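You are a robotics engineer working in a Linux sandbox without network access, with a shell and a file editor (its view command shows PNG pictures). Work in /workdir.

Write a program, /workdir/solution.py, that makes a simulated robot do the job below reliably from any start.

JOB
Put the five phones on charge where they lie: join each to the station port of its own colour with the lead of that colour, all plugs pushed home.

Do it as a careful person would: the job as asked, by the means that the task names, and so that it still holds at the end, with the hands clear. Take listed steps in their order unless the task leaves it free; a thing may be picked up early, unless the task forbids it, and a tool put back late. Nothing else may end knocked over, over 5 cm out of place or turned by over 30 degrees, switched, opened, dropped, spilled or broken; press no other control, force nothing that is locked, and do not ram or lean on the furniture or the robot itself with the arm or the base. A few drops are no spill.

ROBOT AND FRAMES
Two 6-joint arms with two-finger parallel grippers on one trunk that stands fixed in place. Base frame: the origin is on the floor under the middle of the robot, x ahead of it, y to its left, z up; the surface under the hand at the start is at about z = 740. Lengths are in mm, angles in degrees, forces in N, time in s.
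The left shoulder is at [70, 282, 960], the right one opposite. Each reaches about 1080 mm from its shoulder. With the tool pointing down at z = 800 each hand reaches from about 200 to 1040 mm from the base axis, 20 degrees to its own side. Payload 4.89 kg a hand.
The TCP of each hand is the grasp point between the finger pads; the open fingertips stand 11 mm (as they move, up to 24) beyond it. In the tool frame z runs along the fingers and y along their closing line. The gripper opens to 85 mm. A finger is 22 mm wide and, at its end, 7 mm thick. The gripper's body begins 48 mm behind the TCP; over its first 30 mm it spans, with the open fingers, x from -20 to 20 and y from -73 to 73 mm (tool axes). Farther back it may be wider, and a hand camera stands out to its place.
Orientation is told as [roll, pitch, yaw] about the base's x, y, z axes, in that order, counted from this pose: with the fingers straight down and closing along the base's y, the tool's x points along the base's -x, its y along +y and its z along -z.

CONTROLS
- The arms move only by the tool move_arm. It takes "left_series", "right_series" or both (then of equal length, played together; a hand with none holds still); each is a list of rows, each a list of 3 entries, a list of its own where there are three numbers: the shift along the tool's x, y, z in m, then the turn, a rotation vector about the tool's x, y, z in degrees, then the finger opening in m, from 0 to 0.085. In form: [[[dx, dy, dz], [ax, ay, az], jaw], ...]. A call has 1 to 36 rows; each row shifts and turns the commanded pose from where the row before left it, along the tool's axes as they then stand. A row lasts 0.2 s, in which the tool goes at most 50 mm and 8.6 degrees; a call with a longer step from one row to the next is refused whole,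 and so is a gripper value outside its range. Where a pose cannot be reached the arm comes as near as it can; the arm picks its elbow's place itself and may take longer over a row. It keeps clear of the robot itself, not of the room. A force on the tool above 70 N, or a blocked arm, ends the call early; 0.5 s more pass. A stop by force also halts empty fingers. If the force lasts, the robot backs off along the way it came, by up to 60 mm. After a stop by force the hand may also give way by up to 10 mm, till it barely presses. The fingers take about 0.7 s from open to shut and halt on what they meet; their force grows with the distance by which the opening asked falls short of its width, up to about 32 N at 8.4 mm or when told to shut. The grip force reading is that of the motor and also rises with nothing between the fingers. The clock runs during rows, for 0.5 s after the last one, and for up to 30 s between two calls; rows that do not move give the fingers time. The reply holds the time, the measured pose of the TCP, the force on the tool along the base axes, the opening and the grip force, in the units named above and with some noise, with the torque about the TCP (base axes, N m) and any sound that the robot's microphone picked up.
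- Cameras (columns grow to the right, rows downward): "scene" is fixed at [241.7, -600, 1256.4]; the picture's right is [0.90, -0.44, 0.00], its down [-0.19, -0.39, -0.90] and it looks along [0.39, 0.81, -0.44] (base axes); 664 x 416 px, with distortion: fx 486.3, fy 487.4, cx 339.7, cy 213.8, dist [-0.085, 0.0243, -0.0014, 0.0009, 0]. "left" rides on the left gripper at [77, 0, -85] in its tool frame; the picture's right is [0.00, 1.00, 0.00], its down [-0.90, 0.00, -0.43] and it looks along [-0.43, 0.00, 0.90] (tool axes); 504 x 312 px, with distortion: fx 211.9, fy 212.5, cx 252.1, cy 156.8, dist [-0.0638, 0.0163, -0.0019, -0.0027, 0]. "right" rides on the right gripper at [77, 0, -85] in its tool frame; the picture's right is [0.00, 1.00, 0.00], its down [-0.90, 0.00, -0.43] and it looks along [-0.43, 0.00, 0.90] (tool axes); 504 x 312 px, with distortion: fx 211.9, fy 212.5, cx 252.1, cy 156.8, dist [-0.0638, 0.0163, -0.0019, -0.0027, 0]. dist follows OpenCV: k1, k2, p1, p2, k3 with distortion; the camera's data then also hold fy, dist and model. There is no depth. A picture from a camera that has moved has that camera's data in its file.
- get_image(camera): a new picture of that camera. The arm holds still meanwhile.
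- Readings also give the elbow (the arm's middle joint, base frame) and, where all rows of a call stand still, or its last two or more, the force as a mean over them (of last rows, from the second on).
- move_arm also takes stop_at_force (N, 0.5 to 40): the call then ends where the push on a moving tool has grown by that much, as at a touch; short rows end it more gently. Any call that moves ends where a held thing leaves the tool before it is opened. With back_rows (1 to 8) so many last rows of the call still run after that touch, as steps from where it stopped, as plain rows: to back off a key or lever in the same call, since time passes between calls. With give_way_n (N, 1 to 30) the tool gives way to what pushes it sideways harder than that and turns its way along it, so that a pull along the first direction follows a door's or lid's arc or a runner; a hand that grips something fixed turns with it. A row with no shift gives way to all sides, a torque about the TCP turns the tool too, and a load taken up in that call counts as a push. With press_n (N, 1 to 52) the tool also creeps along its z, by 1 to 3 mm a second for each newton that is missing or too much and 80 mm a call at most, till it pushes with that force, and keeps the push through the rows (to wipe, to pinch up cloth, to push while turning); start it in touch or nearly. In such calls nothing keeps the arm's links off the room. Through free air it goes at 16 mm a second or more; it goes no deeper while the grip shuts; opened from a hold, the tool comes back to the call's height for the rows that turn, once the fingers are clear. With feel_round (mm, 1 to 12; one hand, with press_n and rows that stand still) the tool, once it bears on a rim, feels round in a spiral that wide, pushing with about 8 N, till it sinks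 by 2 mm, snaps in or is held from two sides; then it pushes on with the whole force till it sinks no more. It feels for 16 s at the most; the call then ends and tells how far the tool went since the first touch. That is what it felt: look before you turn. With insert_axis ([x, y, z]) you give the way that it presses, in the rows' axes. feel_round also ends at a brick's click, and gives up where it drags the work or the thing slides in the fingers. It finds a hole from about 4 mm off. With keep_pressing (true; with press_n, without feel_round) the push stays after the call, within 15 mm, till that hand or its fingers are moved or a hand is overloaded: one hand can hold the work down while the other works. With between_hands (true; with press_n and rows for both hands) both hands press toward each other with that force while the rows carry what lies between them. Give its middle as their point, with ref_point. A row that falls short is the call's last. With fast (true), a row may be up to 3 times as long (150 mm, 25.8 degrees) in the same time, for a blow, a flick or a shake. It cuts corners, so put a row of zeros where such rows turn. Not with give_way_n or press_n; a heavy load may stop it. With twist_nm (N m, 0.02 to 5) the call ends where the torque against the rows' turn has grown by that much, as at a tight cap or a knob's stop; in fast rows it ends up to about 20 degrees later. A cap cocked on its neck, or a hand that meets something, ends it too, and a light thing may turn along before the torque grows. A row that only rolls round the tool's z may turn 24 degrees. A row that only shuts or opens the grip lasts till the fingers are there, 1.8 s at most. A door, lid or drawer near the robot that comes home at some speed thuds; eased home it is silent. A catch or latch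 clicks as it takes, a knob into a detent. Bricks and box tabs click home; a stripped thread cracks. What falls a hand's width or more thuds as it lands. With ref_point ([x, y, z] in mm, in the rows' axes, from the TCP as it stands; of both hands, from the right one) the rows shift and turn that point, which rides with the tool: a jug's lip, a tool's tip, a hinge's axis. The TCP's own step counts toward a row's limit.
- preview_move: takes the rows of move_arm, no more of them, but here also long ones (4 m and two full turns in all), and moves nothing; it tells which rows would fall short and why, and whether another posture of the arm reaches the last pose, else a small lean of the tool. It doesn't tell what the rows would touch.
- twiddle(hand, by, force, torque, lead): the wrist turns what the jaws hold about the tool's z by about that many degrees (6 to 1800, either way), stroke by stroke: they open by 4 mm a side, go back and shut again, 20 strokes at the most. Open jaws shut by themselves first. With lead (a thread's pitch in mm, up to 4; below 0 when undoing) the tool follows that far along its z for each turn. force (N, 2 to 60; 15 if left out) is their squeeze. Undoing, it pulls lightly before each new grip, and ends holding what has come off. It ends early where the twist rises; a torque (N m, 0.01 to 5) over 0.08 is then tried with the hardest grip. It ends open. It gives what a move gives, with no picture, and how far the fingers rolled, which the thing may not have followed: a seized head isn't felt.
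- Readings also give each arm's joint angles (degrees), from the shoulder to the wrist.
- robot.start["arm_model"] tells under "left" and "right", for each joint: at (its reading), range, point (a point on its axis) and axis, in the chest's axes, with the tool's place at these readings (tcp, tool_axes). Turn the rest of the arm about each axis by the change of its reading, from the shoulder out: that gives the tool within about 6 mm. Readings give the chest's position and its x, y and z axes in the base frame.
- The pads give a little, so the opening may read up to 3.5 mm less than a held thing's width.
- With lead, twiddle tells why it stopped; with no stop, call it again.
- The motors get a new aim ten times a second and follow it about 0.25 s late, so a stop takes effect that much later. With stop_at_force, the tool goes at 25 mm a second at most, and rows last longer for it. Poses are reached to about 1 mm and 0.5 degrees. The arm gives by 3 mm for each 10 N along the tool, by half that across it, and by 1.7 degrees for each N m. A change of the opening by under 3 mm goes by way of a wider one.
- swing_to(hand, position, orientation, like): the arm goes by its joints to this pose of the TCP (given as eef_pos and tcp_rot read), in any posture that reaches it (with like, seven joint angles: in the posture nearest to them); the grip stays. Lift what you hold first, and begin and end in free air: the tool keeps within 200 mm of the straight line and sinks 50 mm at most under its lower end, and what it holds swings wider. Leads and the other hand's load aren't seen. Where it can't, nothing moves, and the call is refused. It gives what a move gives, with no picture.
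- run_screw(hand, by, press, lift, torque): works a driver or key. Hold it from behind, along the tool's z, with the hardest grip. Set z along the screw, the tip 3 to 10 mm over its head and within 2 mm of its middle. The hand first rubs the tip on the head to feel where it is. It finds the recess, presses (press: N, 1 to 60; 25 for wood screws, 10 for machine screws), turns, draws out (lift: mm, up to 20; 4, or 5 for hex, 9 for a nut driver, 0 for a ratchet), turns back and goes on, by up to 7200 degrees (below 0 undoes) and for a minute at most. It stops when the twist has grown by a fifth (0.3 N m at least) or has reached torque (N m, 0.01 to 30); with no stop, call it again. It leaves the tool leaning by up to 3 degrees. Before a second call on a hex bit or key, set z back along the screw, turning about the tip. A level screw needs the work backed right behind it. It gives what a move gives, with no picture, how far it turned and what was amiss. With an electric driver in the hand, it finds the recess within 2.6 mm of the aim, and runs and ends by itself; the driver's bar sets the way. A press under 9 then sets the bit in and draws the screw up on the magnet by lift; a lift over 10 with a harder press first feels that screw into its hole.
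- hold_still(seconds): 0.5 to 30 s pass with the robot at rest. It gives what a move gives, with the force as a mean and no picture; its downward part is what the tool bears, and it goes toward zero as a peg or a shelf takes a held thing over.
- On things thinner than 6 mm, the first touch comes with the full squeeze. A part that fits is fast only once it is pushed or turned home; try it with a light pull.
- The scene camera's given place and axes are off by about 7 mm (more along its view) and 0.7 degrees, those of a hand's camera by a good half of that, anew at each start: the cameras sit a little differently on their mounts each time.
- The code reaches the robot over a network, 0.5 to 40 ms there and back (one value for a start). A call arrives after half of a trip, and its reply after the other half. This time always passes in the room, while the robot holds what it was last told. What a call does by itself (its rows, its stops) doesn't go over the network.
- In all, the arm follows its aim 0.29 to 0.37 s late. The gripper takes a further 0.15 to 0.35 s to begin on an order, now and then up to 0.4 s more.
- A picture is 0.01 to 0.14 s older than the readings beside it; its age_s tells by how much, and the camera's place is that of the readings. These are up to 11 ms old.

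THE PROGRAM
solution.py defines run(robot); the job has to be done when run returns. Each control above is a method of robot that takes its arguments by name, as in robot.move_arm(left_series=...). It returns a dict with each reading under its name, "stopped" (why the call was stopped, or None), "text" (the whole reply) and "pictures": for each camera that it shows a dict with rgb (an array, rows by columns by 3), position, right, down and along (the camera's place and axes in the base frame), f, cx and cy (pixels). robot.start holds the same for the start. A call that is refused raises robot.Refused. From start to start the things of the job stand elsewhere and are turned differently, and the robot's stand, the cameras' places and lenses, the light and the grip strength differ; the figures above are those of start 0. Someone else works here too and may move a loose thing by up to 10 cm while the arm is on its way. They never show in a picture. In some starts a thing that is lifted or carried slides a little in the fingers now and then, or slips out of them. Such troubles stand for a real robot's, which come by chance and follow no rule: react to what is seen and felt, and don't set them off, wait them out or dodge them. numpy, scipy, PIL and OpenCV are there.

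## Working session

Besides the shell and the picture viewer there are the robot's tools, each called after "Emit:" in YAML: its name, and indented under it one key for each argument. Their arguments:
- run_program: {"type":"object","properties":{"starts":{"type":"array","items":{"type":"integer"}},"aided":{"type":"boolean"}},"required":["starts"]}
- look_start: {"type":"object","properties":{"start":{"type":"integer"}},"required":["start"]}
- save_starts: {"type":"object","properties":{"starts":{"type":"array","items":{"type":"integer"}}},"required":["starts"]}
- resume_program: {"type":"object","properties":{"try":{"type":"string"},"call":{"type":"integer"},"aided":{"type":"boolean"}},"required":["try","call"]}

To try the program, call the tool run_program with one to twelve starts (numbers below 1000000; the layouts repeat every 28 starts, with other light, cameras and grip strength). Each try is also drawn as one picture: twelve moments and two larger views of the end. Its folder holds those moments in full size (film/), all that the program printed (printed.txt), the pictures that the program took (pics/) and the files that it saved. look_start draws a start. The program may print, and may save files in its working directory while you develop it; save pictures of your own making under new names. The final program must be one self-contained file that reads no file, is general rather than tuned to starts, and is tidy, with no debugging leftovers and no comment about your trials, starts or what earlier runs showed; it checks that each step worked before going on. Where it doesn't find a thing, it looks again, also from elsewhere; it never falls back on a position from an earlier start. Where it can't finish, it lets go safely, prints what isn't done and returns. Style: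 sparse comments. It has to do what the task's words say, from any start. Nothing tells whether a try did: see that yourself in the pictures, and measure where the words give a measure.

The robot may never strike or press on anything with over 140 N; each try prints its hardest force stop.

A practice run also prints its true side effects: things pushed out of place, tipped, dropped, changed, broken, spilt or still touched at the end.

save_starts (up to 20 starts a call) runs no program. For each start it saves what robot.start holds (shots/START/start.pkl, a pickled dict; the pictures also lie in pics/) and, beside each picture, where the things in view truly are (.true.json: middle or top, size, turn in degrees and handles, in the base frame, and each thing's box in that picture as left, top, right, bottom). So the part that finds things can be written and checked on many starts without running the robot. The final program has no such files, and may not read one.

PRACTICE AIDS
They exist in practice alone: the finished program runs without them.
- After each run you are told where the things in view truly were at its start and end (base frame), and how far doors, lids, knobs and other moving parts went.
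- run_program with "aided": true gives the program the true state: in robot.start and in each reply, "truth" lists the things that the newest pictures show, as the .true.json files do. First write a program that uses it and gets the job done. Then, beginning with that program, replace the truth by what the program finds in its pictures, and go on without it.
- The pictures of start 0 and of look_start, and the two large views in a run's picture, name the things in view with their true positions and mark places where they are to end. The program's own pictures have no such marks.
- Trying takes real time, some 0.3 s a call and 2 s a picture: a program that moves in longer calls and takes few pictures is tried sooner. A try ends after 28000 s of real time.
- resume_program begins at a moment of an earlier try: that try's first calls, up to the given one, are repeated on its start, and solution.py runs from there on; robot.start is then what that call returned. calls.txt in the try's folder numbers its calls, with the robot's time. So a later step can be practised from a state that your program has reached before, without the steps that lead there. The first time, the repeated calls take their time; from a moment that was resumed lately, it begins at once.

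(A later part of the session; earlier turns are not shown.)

```bash
cd /workdir; cat runs/009_start3/printed.txt | cut -c1-220 | head -300
```

```text
  l 7 rows  -> [577.9 281.4 959.4] [0.0, -32.0, -0.2] F[-0.1 -0.1  0.3] w85.0 t2.1  
  shot 0 left
  r 5 rows  -> [ 579.5 -158.5  960.1] [0.1, -32.0, -0.1] F[ 0.1 -0.1  0.5] w85.4 t3.8  
  shot 1 right
plates {'red': array([824., 170., 772.]), 'orange': array([824., -78., 772.]), 'yellow': array([824., 294., 772.]), 'green': array([824.,  46., 772.]), 'blue': array([ 824., -204.,  772.])}
  r 7 rows  -> [ 497.6 -399.9 1028.4] [0.3, -0.4, 0.0] F[-0.8 -0.4  0. ] w85.4 t6.7  
  l 7 rows  -> [772.6 301.4 882.7] [-0.1, -27.7, 25.0] F[ 0.3 -0.2  0.5] w85.0 t8.7  
  shot 2 left
  l 5 rows  -> [746.6 308.5 864.8] [-0.1, -43.9, 0.3] F[ 0.5 -0.7  0. ] w85.0 t10.4  
  shot 3 left
  l 6 rows  -> [765.  246.8 870.4] [-33.6, -25.7, 16.1] F[-0.2 -0.8 -0.3] w85.0 t12.3  
  shot 4 left
  l 6 rows  -> [798.8 177.  897.1] [0.2, -7.9, -0.2] F[ 0.4  0.  -0.3] w85.0 t14.2  
  shot 5 left
  l 6 rows  -> [764.7 106.3 870.2] [33.8, -25.9, -16.3] F[ 0.4  0.5 -0.5] w85.0 t16.1  
  shot 6 left
  l 6 rows  -> [745.9  43.9 864.4] [0.1, -43.9, -0.2] F[0.  0.4 0.5] w85.0 t18.0  
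  shot 7 left
  l 5 rows  -> [772.9  54.  882.7] [0.1, -27.8, -25.0] F[ 0.2 -0.5  0.1] w85.0 t19.7  
  shot 8 left
left mount [-3.51  0.37 -4.79 -0.03 -0.35 -0.2 ] rms 0.084
    slot ('blue', 'small') [809.51 -18.03 808.87] 2
    slot ('blue', 'wide') [ 819.34 -203.99  772.06] 3
    slot ('green', 'small') [809.53 105.97 808.88] 5
    slot ('green', 'wide') [819.75  43.78 772.01] 5
    slot ('orange', 'small') [ 808.64 -141.28  809.  ] 1
    slot ('orange', 'wide') [819.53 -80.16 771.89] 4
    slot ('red', 'small') [809.82 354.35 808.84] 4
    slot ('red', 'wide') [819.87 167.85 771.92] 7
    slot ('yellow', 'small') [805.56 229.54 808.87] 5
    slot ('yellow', 'wide') [819.91 292.03 771.9 ] 5
  l 12 rows  -> [ 497.8  400.7 1029.5] [-0.2, -0.2, -0.2] F[-0.3  0.3  0.5] w85.0 t24.9  
  r 11 rows  -> [ 772.8 -178.8  881.9] [0.0, -27.9, -25.1] F[-0.4  0.3  0.1] w85.4 t27.7  
  shot 9 right
  r 5 rows  -> [ 745.7 -193.   863.7] [-0.2, -44.0, 0.2] F[ 0.1 -0.3 -0.2] w85.4 t29.4  
  shot 10 right
  r 6 rows  -> [ 764.6 -151.8  871.6] [33.6, -25.5, -16.1] F[0.6 0.2 0.4] w85.4 t31.3  
  shot 11 right
  r 6 rows  -> [798.5 -86.2 898.1] [-0.1, -7.8, 0.2] F[-0.1  0.  -0.6] w85.4 t33.2  
  shot 12 right
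  r 6 rows  -> [763.7 -22.9 869.7] [-33.5, -25.7, 16.0] F[-0.7  0.3  0.7] w85.4 t35.1  
  shot 13 right
  r 6 rows  -> [746.1  19.1 864. ] [0.2, -44.2, 0.0] F[-0.7 -0.4 -0.7] w85.4 t37.0  
  shot 14 right
  r 5 rows  -> [772.7   6.2 883.6] [0.1, -28.0, 24.9] F[-0.3  0.3 -0.3] w85.4 t38.7  
  shot 15 right
right mount [-0.83 -1.61 -3.05  0.14  0.04  0.02] rms 0.126
    slot ('blue', 'small') [809.17 -17.19 808.55] 4
    slot ('blue', 'wide') [ 819.72 -203.5   771.82] 6
    slot ('green', 'small') [808.42 106.58 808.9 ] 2
    slot ('green', 'wide') [819.39  44.7  771.78] 6
    slot ('orange', 'small') [ 809.59 -141.15  808.58] 6
    slot ('orange', 'wide') [819.51 -79.35 771.82] 7
    slot ('red', 'wide') [819.24 168.52 771.71] 4
    slot ('yellow', 'small') [803.57 228.97 809.  ] 1
    slot ('yellow', 'wide') [818.69 291.54 772.04] 2
seen {('red', 'wide'): array([771.71, 306.24, 745.  ]), ('red', 'small'): array([771.71, 306.24, 745.  ]), ('orange', 'wide'): array([729.59, -69.74, 745.  ]), ('orange', 'small'): array([729.59, -69.74, 745.  ]), ('yell
===  ('yellow', 'small') 0 t 39
  r 13 rows  -> [ 499.5 -400.6 1031.2] [0.2, -0.2, -0.1] F[ 0.  -1.   0.8] w85.4 t43.7  
  l 9 rows  -> [755.2 227.4 866.5] [0.2, -31.9, 0.0] F[-0.6  0.3  0.2] w85.0 t46.3  
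  shot 16 left
phone ('yellow', 'small') [805.56 229.54 808.87] [805.55 229.66 808.87]
  l 8 rows  -> [834.1  34.7 847. ] [0.0, 9.7, 0.0] F[ 0.6 -0.3  0.8] w85.0 t48.6  
  shot 17 left
plugs [{'wide': <yellow wide [775.1  33.6 744.2] h-9.9 p0.0 r0.0 m0.013>, 'small': <yellow small [775.3  33.6 744.2] h-11.1 p0.0 r0.0 m0.073>}, {'wide': <yellow wide [786.4  86.5 744.2] h-9.1 p0.0 r0.0 m0.085>, 'small': 
  l 5 rows  -> [848.5  87.7 849.1] [0.1, 10.0, 0.0] F[0.5 0.5 0.6] w85.0 t51.3  
  shot 18 left
plugs [{'wide': <yellow wide [775.3  33.4 744.2] h-10.2 p0.0 r0.0 m0.014>, 'small': <yellow small [775.5  33.4 744.2] h-9.8 p0.0 r0.0 m0.056>}, {'wide': <yellow wide [785.9  86.7 744.2] h-8.8 p0.0 r0.0 m0.074>, 'small': 
grasp <yellow small [786.6  86.6 744.2] h-9.3 p0.0 r0.0 m0.015> (4, 3.5, 4.5, False, True) 0.0
  l 7 rows  -> [780.3  88.4 801.4] [0.2, -3.9, -9.4] F[ 0.3  0.4 -0.3] w60.3 t54.6  
  shot 19 left
close <yellow small [787.2  86.2 744.2] h-10.0 p0.0 r0.0 m0.010> <yellow small [786.6  86.4 745.1] h-10.0 p0.3 r-3.7 m0.014>
  l 4 rows  -> [780.3  87.7 787.7] [0.2, -3.9, -9.9] F[0.16 0.32 0.09] w21.4 t56.6  
  l 4 rows {'stop_at_force': 4} -> [781.9  87.2 766.4] [0.2, -3.9, -9.9] F[-0.5  0.6 -0.1] w21.4 t58.1  
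  l 1 rows {'stop_at_force': 4} -> [781.8  87.1 765.5] [0.2, -3.9, -9.9] F[-0.5 -0.3  0.7] w21.4 t59.0  
  l 3 rows  -> [781.6  86.1 765.5] [0.2, -3.9, -9.9] F[-0.1   0.05 -0.18] w12.4 t60.6  
gripped 12.4 short -0.0
  shot 20 left
in hand [ 0.21  1.13 -0.  ] 0.04591944078340969 [0.9 0.2]
  l 16 rows  -> [767.9 227.7 830.1] [-0.2, -4.1, 0.0] F[ 0.9 -0.5  0. ] w12.4 t64.6  
  l 5 rows  -> [776.8 227.5 829.4] [-0.2, -4.1, 0.0] F[ 0.22 -0.17 -0.28] w12.4 t66.3  
  shot 21 left
edges [0.7 0.2] change [-0.1  0.1]
  l 3 rows  -> [780.3 228.7 829.4] [-0.2, -4.1, 0.0] F[-0.2  0.9  0.2] w12.4 t67.6  
  l 2 rows  -> [781.2 228.5 830.1] [-0.2, -4.0, 0.0] F[ 0.   0.7 -0.2] w12.4 t68.6  
  l 6 rows {'press_n': 7} -> [786.6 228.6 830.1] [-0.2, -4.0, -0.1] F[-1.57 -0.01 -0.03] w12.4 t70.5  
    nose [-0.32  0.07 -0.09]
  l 6 rows {'press_n': 7} -> [788.8 228.7 830.2] [-0.1, -3.9, 0.0] F[-4.19  0.29  0.49] w12.4 t72.3  
    nose [ 1.84  0.25 -0.03]
  l 6 rows {'press_n': 7} -> [789.  228.7 830.3] [-0.1, -3.7, 0.0] F[-6.18  0.94  0.56] w12.4 t74.2  
    nose [ 1.97  0.25 -0.01]
  l 8 rows {'press_n': 15} -> [794.3 229.  830.2] [0.0, -3.5, 0.1] F[-9.26  1.6   1.09] w12.4 t76.4  heard: snap
    nose [ 7.19  0.63 -0.18]
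  l 8 rows {'press_n': 15} -> [794.6 229.1 830.3] [0.0, -3.2, 0.0] F[-14.03   1.71   1.36] w12.4 t78.7  
    nose [ 7.38  0.69 -0.2 ]
  l 2 rows  -> [794.6 229.1 830.3] [0.0, -3.2, 0.2] F[-14.    3.2   1.1] w12.4 t79.8  
  l 2 rows  -> [794.5 229.2 830.4] [0.0, -3.2, 0.2] F[-0.35  0.01 -0.28] w20.3 t82.1  
  l 4 rows  -> [793.7 228.1 875. ] [-0.1, -3.7, 0.2] F[0.6 0.3 1. ] w20.3 t83.6  
---  ('yellow', 'small') seated
===  ('orange', 'wide') 0 t 84
  l 10 rows  -> [ 499.8  400.3 1026.7] [0.1, -1.0, 0.2] F[ 0.  -0.3 -0.7] w85.3 t86.2  
  r 13 rows  -> [791.6 -70.6 848.6] [0.0, 10.0, -0.2] F[ 0.5  0.7 -0.5] w85.4 t89.5  
  shot 22 right
plugs [{'wide': <orange wide [729.6 -68.6 744.2] h8.4 p0.0 r0.0 m0.012>, 'small': <orange small [729.6 -68.6 744.2] h7.7 p0.0 r0.0 m0.077>}, {'wide': <orange wide [723.1 -15.  744.2] h8.8 p0.0 r0.0 m0.088>, 'small': <ora
grasp <orange wide [729.6 -68.6 744.2] h8.4 p0.0 r0.0 m0.012> (10, 8.0, 4.5, False, True) 0.0
  r 7 rows  -> [713.1 -72.6 802.5] [-0.1, -10.2, 8.4] F[ 0.1 -0.3 -0.8] w59.7 t92.6  
  shot 23 right
close <orange wide [729.6 -68.5 744.2] h8.3 p0.0 r0.0 m0.009> <orange wide [729.5 -68.6 744.3] h8.3 p-1.6 r-0.1 m0.011>
  r 4 rows  -> [715.4 -71.3 788.5] [0.0, -10.2, 8.4] F[ 0.11  0.14 -0.13] w24.4 t94.5  
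  r 4 rows {'stop_at_force': 4} -> [719.8 -71.1 766.3] [0.0, -10.2, 8.4] F[-0.3 -0.3  0.4] w23.9 t96.0  
  r 3 rows  -> [719.8 -71.  766.1] [0.0, -10.2, 8.4] F[-0.33  0.03  0.11] w16.2 t97.7  
gripped 16.2 short -0.2
  shot 24 right
in hand [ 0.36  1.31 -0.  ] 0.03365553283415107 [0.6 0.5]
  r 8 rows  -> [774.9 -80.8 794.3] [-0.1, -10.3, 0.2] F[-1.   0.1 -0.1] w16.2 t100.1  
  r 4 rows  -> [781.2 -80.8 793.3] [-0.1, -10.3, 0.2] F[ 0.07 -0.3   0.09] w16.2 t101.5  
  shot 25 right
edges [0.6 0.4] change [0. 0.]
  r 3 rows  -> [785.2 -81.7 793.5] [-0.1, -10.2, 0.2] F[-0.3 -0.1  0. ] w16.2 t102.8  
  r 2 rows  -> [785.2 -80.7 794.3] [-0.1, -10.3, 0.2] F[-0.1  0.1  0.5] w16.2 t103.9  
  r 6 rows {'press_n': 7} -> [790.2 -80.7 794. ] [-0.1, -10.0, 0.2] F[-3.32 -0.11  0.1 ] w16.2 t105.7  
    nose [2.63 0.23 0.1 ]
  r 6 rows {'press_n': 7} -> [791.1 -80.5 793.8] [-0.1, -9.9, 0.2] F[-6.05  0.53 -0.02] w16.2 t107.6  
    nose [ 3.49  0.43 -0.16]
  r 8 rows {'press_n': 15} -> [796.7 -80.4 794. ] [0.0, -9.7, 0.3] F[-8.95  0.3   0.5 ] w16.2 t109.8  heard: snap
    nose [ 9.01  0.63 -0.07]
  r 8 rows {'press_n': 15} -> [796.9 -80.3 794.1] [-0.2, -9.5, 0.2] F[-14.78  -0.75   1.61] w16.2 t112.1  
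    nose [ 9.13  0.58 -0.08]
  r 2 rows  -> [797.  -80.3 794.2] [0.1, -9.4, -0.1] F[-11.6   0.9   0.4] w16.2 t113.1  
  r 2 rows  -> [797.  -80.3 794.3] [0.2, -9.4, -0.1] F[-0.23  0.31 -0.23] w23.1 t115.0  
  r 4 rows  -> [793.4 -81.3 838.6] [-0.1, -10.3, -0.1] F[ 0.3 -0.7 -0.2] w23.1 t116.5  
---  ('orange', 'wide') seated
===  ('orange', 'small') 0 t 116
  r 5 rows  -> [ 763.  -142.4  867.3] [0.0, -32.3, 0.1] F[0.  0.3 0.5] w84.9 t118.1  
  shot 26 right
phone ('orange', 'small') [ 809.59 -141.15  808.58] [ 808.9  -141.    808.58]
  r 8 rows  -> [786.5 -14.7 848.1] [-0.1, 9.9, 0.0] F[1.2 0.  0. ] w84.9 t120.4  
  shot 27 right
plugs [{'wide': <orange wide [739.2  -3.3 744.2] h33.1 p0.0 r0.0 m0.075>, 'small': <orange small [739.8  -2.9 744.2] h32.5 p0.0 r0.0 m0.017>}]
grasp <orange small [739.8  -2.9 744.2] h32.5 p0.0 r0.0 m0.017> (4, 3.5, 4.5, False, True) 0.0
  r 9 rows  -> [735.2  -6.4 801.3] [-0.1, -4.1, 32.5] F[ 0.1 -0.5 -0.4] w60.3 t123.5  
  shot 28 right
close <orange small [739.4  -2.6 744.2] h31.9 p0.0 r0.0 m0.013> <orange small [739.6  -2.6 744. ] h32.3 p-1.5 r0.6 m0.023>
  r 4 rows  -> [734.4  -5.9 786.2] [-0.1, -4.1, 32.0] F[-0.05 -0.01 -0.06] w21.1 t125.3  
  r 4 rows {'stop_at_force': 4} -> [735.6  -5.6 765.9] [-0.1, -4.1, 32.0] F[ 0.2  0.1 -0.3] w21.1 t126.9  
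  r 3 rows  -> [735.6  -5.6 766. ] [-0.1, -4.1, 32.0] F[ 0.03 -0.27  0.24] w12.3 t128.5  
gripped 12.3 short 0.5
  shot 29 right
in hand [-0.11  1.34  0.  ] 0.013626186087960535 [0.5 0. ]
  r 15 rows  -> [ 772.9 -142.8  829.8] [0.1, -4.2, 0.2] F[-0.2  0.  -0.4] w12.3 t132.3  
  r 5 rows  -> [ 781.3 -141.9  830.7] [0.1, -4.2, 0.2] F[ 0.01 -0.05 -0.14] w12.3 t134.0  
  shot 30 right
edges [ 0.5 -0.1] change [0.1 0.3]
  r 2 rows  -> [ 785.6 -142.2  830.8] [0.1, -4.2, 0.2] F[-0.2  0.4 -0.3] w12.3 t135.1  
  r 6 rows {'press_n': 7} -> [ 789.5 -142.4  830.7] [0.0, -3.9, 0.2] F[-3.91 -0.47  0.67] w12.3 t136.9  
    nose [2.23 0.17 0.19]
  r 6 rows {'press_n': 7} -> [ 789.8 -142.4  830.7] [0.0, -3.8, 0.2] F[-6.29 -0.85  1.64] w12.3 t138.8  
    nose [2.49 0.17 0.15]
  r 8 rows {'press_n': 15} -> [ 794.9 -142.   830.5] [0.0, -3.5, 0.2] F[-10.1   -0.4    1.75] w12.3 t141.0  heard: snap
    nose [ 7.48  0.57 -0.16]
  r 8 rows {'press_n': 15} -> [ 795.  -142.   830.6] [0.0, -3.3, 0.2] F[-14.79  -0.9    2.29] w12.3 t143.3  
    nose [ 7.5   0.57 -0.14]
  r 2 rows  -> [ 795.  -141.9  830.5] [-0.1, -3.4, -0.1] F[-12.4  -1.1   1.4] w12.3 t144.3  
  r 2 rows  -> [ 795.  -141.9  830.6] [-0.1, -3.3, -0.1] F[-0.1   0.14 -0.14] w20.6 t146.0  
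  r 4 rows  -> [ 795.3 -143.   876.3] [0.2, -4.0, -0.1] F[ 0.7  0.1 -0.2] w20.6 t147.4  
---  ('orange', 'small') seated
===  ('green', 'wide') 0 t 147
  r 11 rows  -> [ 502.6 -401.  1026.4] [0.1, -0.6, 0.0] F[-0.8 -0.2  0.5] w84.7 t150.4  
  l 12 rows  -> [828.7 171.5 846.9] [-0.1, 9.7, -0.2] F[0.4 0.5 0.6] w85.3 t153.5  
  shot 31 left
plugs [{'wide': <green wide [769.5 172.3 744.2] h7.5 p0.0 r0.0 m0.027>, 'small': <green small [769.7 172.4 744.2] h6.8 p0.0 r0.0 m0.089>}, {'wide': <green wide [757.9 203.4 744.2] h179.8 p0.0 r0.0 m0.070>, 'small': <gree
grasp <green wide [769.5 172.3 744.2] h7.5 p0.0 r0.0 m0.027> (10, 8.0, 4.5, False, True) 0.0
  l 7 rows  -> [753.  170.7 801.2] [-0.3, -10.1, 7.5] F[ 0.2 -0.5  0.1] w60.6 t156.6  
  shot 32 left
close <green wide [770.2 172.5 744.2] h7.1 p0.0 r0.0 m0.025> <green wide [769.5 172.3 745.4] h7.5 p-6.7 r0.3 m0.024>
  l 4 rows  -> [755.3 170.  787.6] [0.0, -10.1, 7.4] F[ 0.16 -0.04  0.1 ] w24.3 t158.4  
  l 4 rows {'stop_at_force': 4} -> [758.8 170.1 765.9] [0.0, -10.1, 7.4] F[-0.3 -0.6  0.2] w24.3 t159.9  
  l 3 rows  -> [758.8 170.2 765.9] [0.0, -10.1, 7.4] F[-0.02 -0.06 -0.27] w16.3 t161.6  
gripped 16.3 short -0.4
  l 6 rows  -> [737.5 138.3 775.5] [0.1, -10.2, 0.2] F[-0.4  0.5 -0.3] w16.3 t163.4  
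  l 2 rows {'stop_at_force': 3} -> [735.9 138.1 765.9] [0.1, -10.2, 0.2] F[-0.1  0.8 -0.3] w16.3 t164.8 stopped in row 2 (left hand): the force on the tool changed by as much as w 
  l 2 rows  -> [736.9 137.6 765.7] [0.1, -10.2, -0.3] F[-0.07  0.06  0.21] w25.1 t166.2  
  l 4 rows  -> [729.5 138.6 810.6] [0.1, -10.2, -0.3] F[-0.5  0.6 -0.1] w25.1 t167.7  
---  ('green', 'wide') again
===  ('green', 'wide') 1 t 168
  l 7 rows  -> [807.9 137.1 849.7] [-0.2, 10.2, 0.0] F[-0.4  1.3 -0.2] w85.1 t169.8  
  shot 33 left
plugs [{'wide': <green wide [747.5 138.  744.2] h-0.7 p0.0 r0.0 m0.025>, 'small': <green small [747.6 138.  744.2] h-0.8 p0.0 r0.0 m0.087>}, {'wide': <green wide [757.4 203.5 744.2] h179.9 p0.0 r0.0 m0.075>, 'small': <gr
grasp <green wide [747.5 138.  744.2] h-0.7 p0.0 r0.0 m0.025> (10, 8.0, 4.5, False, True) 0.0
  l 7 rows  -> [729.1 137.4 801.6] [-0.2, -9.9, -0.6] F[-0.4  0.2  0.5] w60.1 t172.9  
  shot 34 left
close <green wide [748.4 138.  744.2] h-1.0 p0.0 r0.0 m0.019> <green wide [747.5 138.  745.3] h-0.8 p-2.6 r-0.2 m0.022>
  l 4 rows  -> [733.7 138.1 787.2] [-0.2, -9.9, -0.6] F[-0.04  0.12 -0.25] w24.0 t174.9  
  l 4 rows {'stop_at_force': 4} -> [738.2 138.9 765.6] [0.3, -10.0, -1.1] F[0.4 0.2 0. ] w24.0 t176.4  
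  l 3 rows  -> [738.2 138.6 765.7] [0.3, -10.0, -1.1] F[0.02 0.04 0.09] w16.4 t178.3  
gripped 16.4 short -0.6
  shot 35 left
in hand [1.5  0.78 0.  ] 0.08671786475227457 [nan 0.8]
  l 12 rows  -> [774.   43.5 794. ] [-0.2, -10.1, -0.1] F[-0.8  0.2 -0.2] w16.4 t181.6  
  l 4 rows  -> [782.4  44.3 793.5] [-0.2, -10.1, -0.1] F[ 0.03 -0.05 -0.07] w16.4 t183.0  
  shot 36 left
edges [nan 0.8] change [nan  0.]
  l 2 rows  -> [786.2  43.3 793.4] [-0.2, -10.1, -0.1] F[ 0.3  0.6 -0.1] w16.4 t184.1  
  l 6 rows {'press_n': 7} -> [790.8  43.7 793. ] [-0.2, -9.8, -0.1] F[-3.6   0.53  0.37] w16.4 t186.0  
    nose [ 2.8   0.01 -0.54]
  l 6 rows {'press_n': 7} -> [791.8  43.8 793.1] [-0.1, -9.8, 0.0] F[-5.68  1.19  0.97] w16.4 t187.8  
    nose [ 3.79  0.21 -0.43]
  l 8 rows {'press_n': 15} -> [797.4  43.7 793.2] [-0.1, -9.5, -0.1] F[-9.41  2.05  1.2 ] w16.4 t190.1  heard: snap
    nose [ 9.28  0.06 -0.5 ]
  l 8 rows {'press_n': 15} -> [797.6  43.7 793.3] [0.0, -9.4, -0.1] F[-13.88   2.84   2.88] w16.4 t192.3  
    nose [ 9.44  0.11 -0.45]
  l 2 rows  -> [797.6  43.6 793.4] [0.0, -9.3, 0.0] F[-14.4   2.4   3.3] w16.4 t193.4  
  l 2 rows  -> [797.6  43.7 793.4] [0.0, -9.3, 0.0] F[-0.14  0.15  0.23] w22.9 t195.4  
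  l 4 rows  -> [793.9  43.6 838. ] [-0.1, -9.8, 0.0] F[-0.3 -0.1 -0.1] w22.9 t196.9  
---  ('green', 'wide') seated
===  ('green', 'small') 0 t 197
  l 5 rows  -> [760.1 107.4 868.6] [0.1, -32.7, 0.1] F[ 0.5  0.1 -0.8] w85.0 t198.6  
  shot 37 left
phone ('green', 'small') [809.37 106.05 808.88] [809.6  106.21 808.88]
  l 8 rows  -> [821.3 204.9 847.4] [-0.1, 9.7, 0.0] F[ 0.  -0.5  0.2] w85.0 t200.9  
  shot 38 left
plugs [{'wide': <green wide [748.7 186.2 744.2] h-135.5 p0.0 r0.0 m0.088>, 'small': <green small [748.9 186.5 744.2] h44.2 p0.0 r0.0 m0.037>}]
grasp <green small [748.9 186.5 744.2] h44.2 p0.0 r0.0 m0.037> (4, 3.5, 4.5, False, True) 0.0
  l 10 rows  -> [743.3 179.8 801.6] [-0.2, -4.1, 44.4] F[ 0.   0.6 -0.1] w60.4 t204.3  
  shot 39 left
close <green small [749.  186.5 744.2] h44.1 p0.0 r0.0 m0.016> <green small [749.  186.5 744.1] h44.2 p0.2 r0.2 m0.025>
  l 4 rows  -> [744.7 180.8 786.4] [-0.2, -4.1, 44.4] F[-0.03  0.26  0.12] w21.3 t206.3  
  l 4 rows {'stop_at_force': 4} -> [745.1 182.9 765.7] [-0.2, -4.1, 44.4] F[ 0.4 -0.4 -0.5] w21.3 t207.9  
  l 3 rows  -> [745.1 182.9 765.5] [-0.2, -4.1, 43.9] F[-0.11 -0.03  0.14] w12.6 t209.5  
gripped 12.6 short -0.0
  shot 40 left
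in hand [-16.29   0.25  -0.  ] 0.1346554394201998 [nan nan]
  l 10 rows  -> [726.3 123.5 775.4] [0.1, -4.3, -0.3] F[-0.1  0.  -0.1] w12.8 t212.5  heard: pop
  l 2 rows {'stop_at_force': 3} -> [726.4 123.6 765.1] [0.1, -4.3, -0.2] F[0.  0.4 1.2] w12.8 t213.5  
  l 2 rows  -> [726.2 123.6 765.2] [0.1, -4.3, -0.2] F[-0.01  0.02 -0.13] w22.5 t215.0  
  l 4 rows  -> [723.1 124.  810.3] [0.1, -4.3, -0.2] F[ 0.5  0.5 -0.2] w22.5 t216.4  
---  ('green', 'small') again
===  ('green', 'small') 1 t 216
  l 7 rows  -> [760.6 106.2 868.4] [0.0, -32.0, 0.2] F[ 0.8 -0.9 -0.7] w84.8 t218.5  
  shot 41 left
phone ('green', 'small') [809.37 106.05 808.88] [809.79 106.19 808.88]
  l 8 rows  -> [793.4 125.5 847.7] [0.0, 10.2, 0.1] F[1.  0.7 0.8] w84.8 t220.8  
  shot 42 left
plugs [{'wide': <green wide [745.7 127.8 744.2] h25.5 p0.0 r0.0 m0.079>, 'small': <green small [746.1 128.  744.2] h25.2 p0.0 r0.0 m0.020>}]
grasp <green small [746.1 128.  744.2] h25.2 p0.0 r0.0 m0.020> (0, -8, 2.5, False, False) 0.0
  l 8 rows  -> [752.7 135.  799.9] [-0.2, 0.1, 24.9] F[-0.1  0.   0. ] w60.6 t224.4  
  shot 43 left
close <green small [746.2 128.2 744.2] h24.7 p0.0 r0.0 m0.014> <green small [746.1 128.2 744.4] h25.0 p0.2 r1.0 m0.017>
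  l 4 rows  -> [752.2 133.1 786.7] [-0.2, 0.0, 24.9] F[-0.21  0.24  0.07] w17.3 t227.0  
  l 4 rows {'stop_at_force': 4} -> [754.2 131.4 764.6] [-0.2, 0.1, 24.9] F[-0.7 -0.7 -0.9] w16.7 t228.6  
  l 3 rows  -> [754.2 131.4 764.5] [-0.2, 0.1, 24.9] F[ 0.17 -0.09  0.01] w12.2 t230.2  
gripped 12.2 short -0.3
  l 8 rows  -> [734.8  80.8 775.5] [0.1, 0.3, 0.0] F[ 0.1  0.1 -0.3] w12.2 t232.5  
  l 3 rows {'stop_at_force': 3} -> [735.1  82.  764.3] [0.1, 0.2, 0.0] F[ 0.2 -0.9  0.5] w12.2 t233.7  
  l 2 rows  -> [735.1  82.  764.4] [0.1, 0.2, 0.0] F[ 0.01 -0.02  0.1 ] w22.5 t235.2  
  l 4 rows  -> [735.   82.  809.7] [0.1, 0.2, 0.0] F[0.3 0.6 0.8] w22.5 t236.6  
---  ('green', 'small') again
===  ('green', 'small') 2 t 237
  l 8 rows  -> [759.8 105.3 867.5] [-0.1, -32.2, -0.1] F[0.  0.1 0.2] w85.2 t238.9  
  shot 44 left
phone ('green', 'small') [809.37 106.05 808.88] [809.98 106.13 808.88]
  l 8 rows  -> [787.7  82.  848.2] [0.0, 9.9, 0.0] F[ 0.2  0.3 -0.9] w85.2 t241.2  
  shot 45 left
plugs [{'wide': <green wide [733.1  86.1 744.2] h-174.8 p0.0 r0.0 m0.078>, 'small': <green small [733.2  86.2 744.2] h6.5 p0.0 r0.0 m0.018>}]
grasp <green small [733.2  86.2 744.2] h6.5 p0.0 r0.0 m0.018> (4, 3.5, 4.5, False, True) 0.0
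  l 6 rows  -> [724.3  85.5 800.6] [0.1, -3.9, 6.4] F[-0.2  0.1  0.3] w60.2 t243.7  
  shot 46 left
close <green small [734.2  86.4 744.2] h6.3 p0.0 r0.0 m0.014> <green small [733.5  86.2 744.8] h6.2 p3.0 r-1.0 m0.019>
  l 4 rows  -> [726.9  85.8 787. ] [0.1, -3.9, 6.4] F[ 0.18  0.14 -0.12] w21.4 t245.6  
  l 4 rows {'stop_at_force': 4} -> [727.7  85.3 764.9] [0.1, -3.9, 6.4] F[ 0.   0.8 -0.1] w21.4 t247.2  
  l 3 rows  -> [727.7  85.3 764.9] [0.1, -3.9, 6.4] F[ 0.08  0.05 -0.13] w12.4 t248.8  
gripped 12.4 short -0.6
  l 6 rows  -> [723.4  55.8 775.3] [0.1, -4.0, -0.2] F[ 0.  -0.5  0.6] w12.4 t250.7  
  l 2 rows {'stop_at_force': 3} -> [723.4  56.1 765. ] [0.1, -3.9, -0.2] F[0.3 0.  1.2] w12.4 t251.8  
  l 2 rows  -> [723.4  56.1 764.9] [0.1, -3.9, -0.2] F[-0.01 -0.27 -0.06] w22.5 t253.2  
  l 4 rows  -> [720.7  55.6 811. ] [0.1, -3.9, -0.2] F[0.3 0.7 0.4] w22.5 t254.7  
---  ('green', 'small') again
===  ('green', 'small') 3 t 255
  l 7 rows  -> [760.3 105.9 867.3] [-0.1, -32.0, -0.2] F[-0.2  0.6 -0.5] w85.1 t256.7  
  shot 47 left
phone ('green', 'small') [809.37 106.05 808.88] [809.58 106.07 808.88]
  l 8 rows  -> [791.2  56.4 846.9] [-0.3, 9.9, -0.1] F[-0.1 -1.2  0.7] w85.1 t259.0  
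  shot 48 left
plugs [{'wide': <green wide [762.6  77.2 744.2] h4.5 p0.0 r0.0 m0.071>, 'small': <green small [762.8  77.3 744.2] h3.8 p0.0 r0.0 m0.013>}]
grasp <green small [762.8  77.3 744.2] h3.8 p0.0 r0.0 m0.013> (4, 3.5, 4.5, False, True) 0.0
  l 6 rows  -> [755.9  76.  800.7] [0.0, -4.0, 3.6] F[ 0.2 -0.6  0.5] w60.4 t261.7  
  shot 49 left
close <green small [762.8  77.1 744.2] h3.6 p0.0 r0.0 m0.011> <green small [762.8  77.2 744.2] h3.9 p-0.7 r1.5 m0.013>
  l 4 rows  -> [756.4  76.9 787.1] [0.0, -4.1, 3.6] F[ 0.12 -0.05 -0.23] w21.0 t263.7  
  l 4 rows {'stop_at_force': 4} -> [757.3  77.5 765.1] [0.0, -4.0, 3.6] F[-1.   0.5 -0.2] w21.0 t265.2  
  l 3 rows  -> [757.3  77.6 765.1] [0.0, -4.0, 3.6] F[ 0.04  0.01 -0.06] w12.2 t266.9  
gripped 12.2 short -0.4
  shot 50 left
in hand [1.01 0.6  0.  ] 0.16864110336794302 [nan 0.4]
  l 9 rows  -> [772.6 105.7 829.9] [0.0, -3.9, 0.1] F[-1.1 -0.7 -0.7] w12.2 t269.5  
  l 4 rows  -> [780.2 105.6 830.1] [0.0, -3.9, 0.1] F[-0.22  0.06 -0.12] w12.2 t270.9  
  shot 51 left
edges [nan 0.4] change [ nan -0.2]
  l 3 rows  -> [784.  105.6 830.2] [0.0, -3.9, 0.1] F[ 0.1 -0.8  0.2] w12.2 t272.2  
  l 6 rows {'press_n': 7} -> [789.4 105.2 829.6] [0.0, -3.6, 0.1] F[-3.48 -0.16  0.24] w12.2 t274.1  
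```

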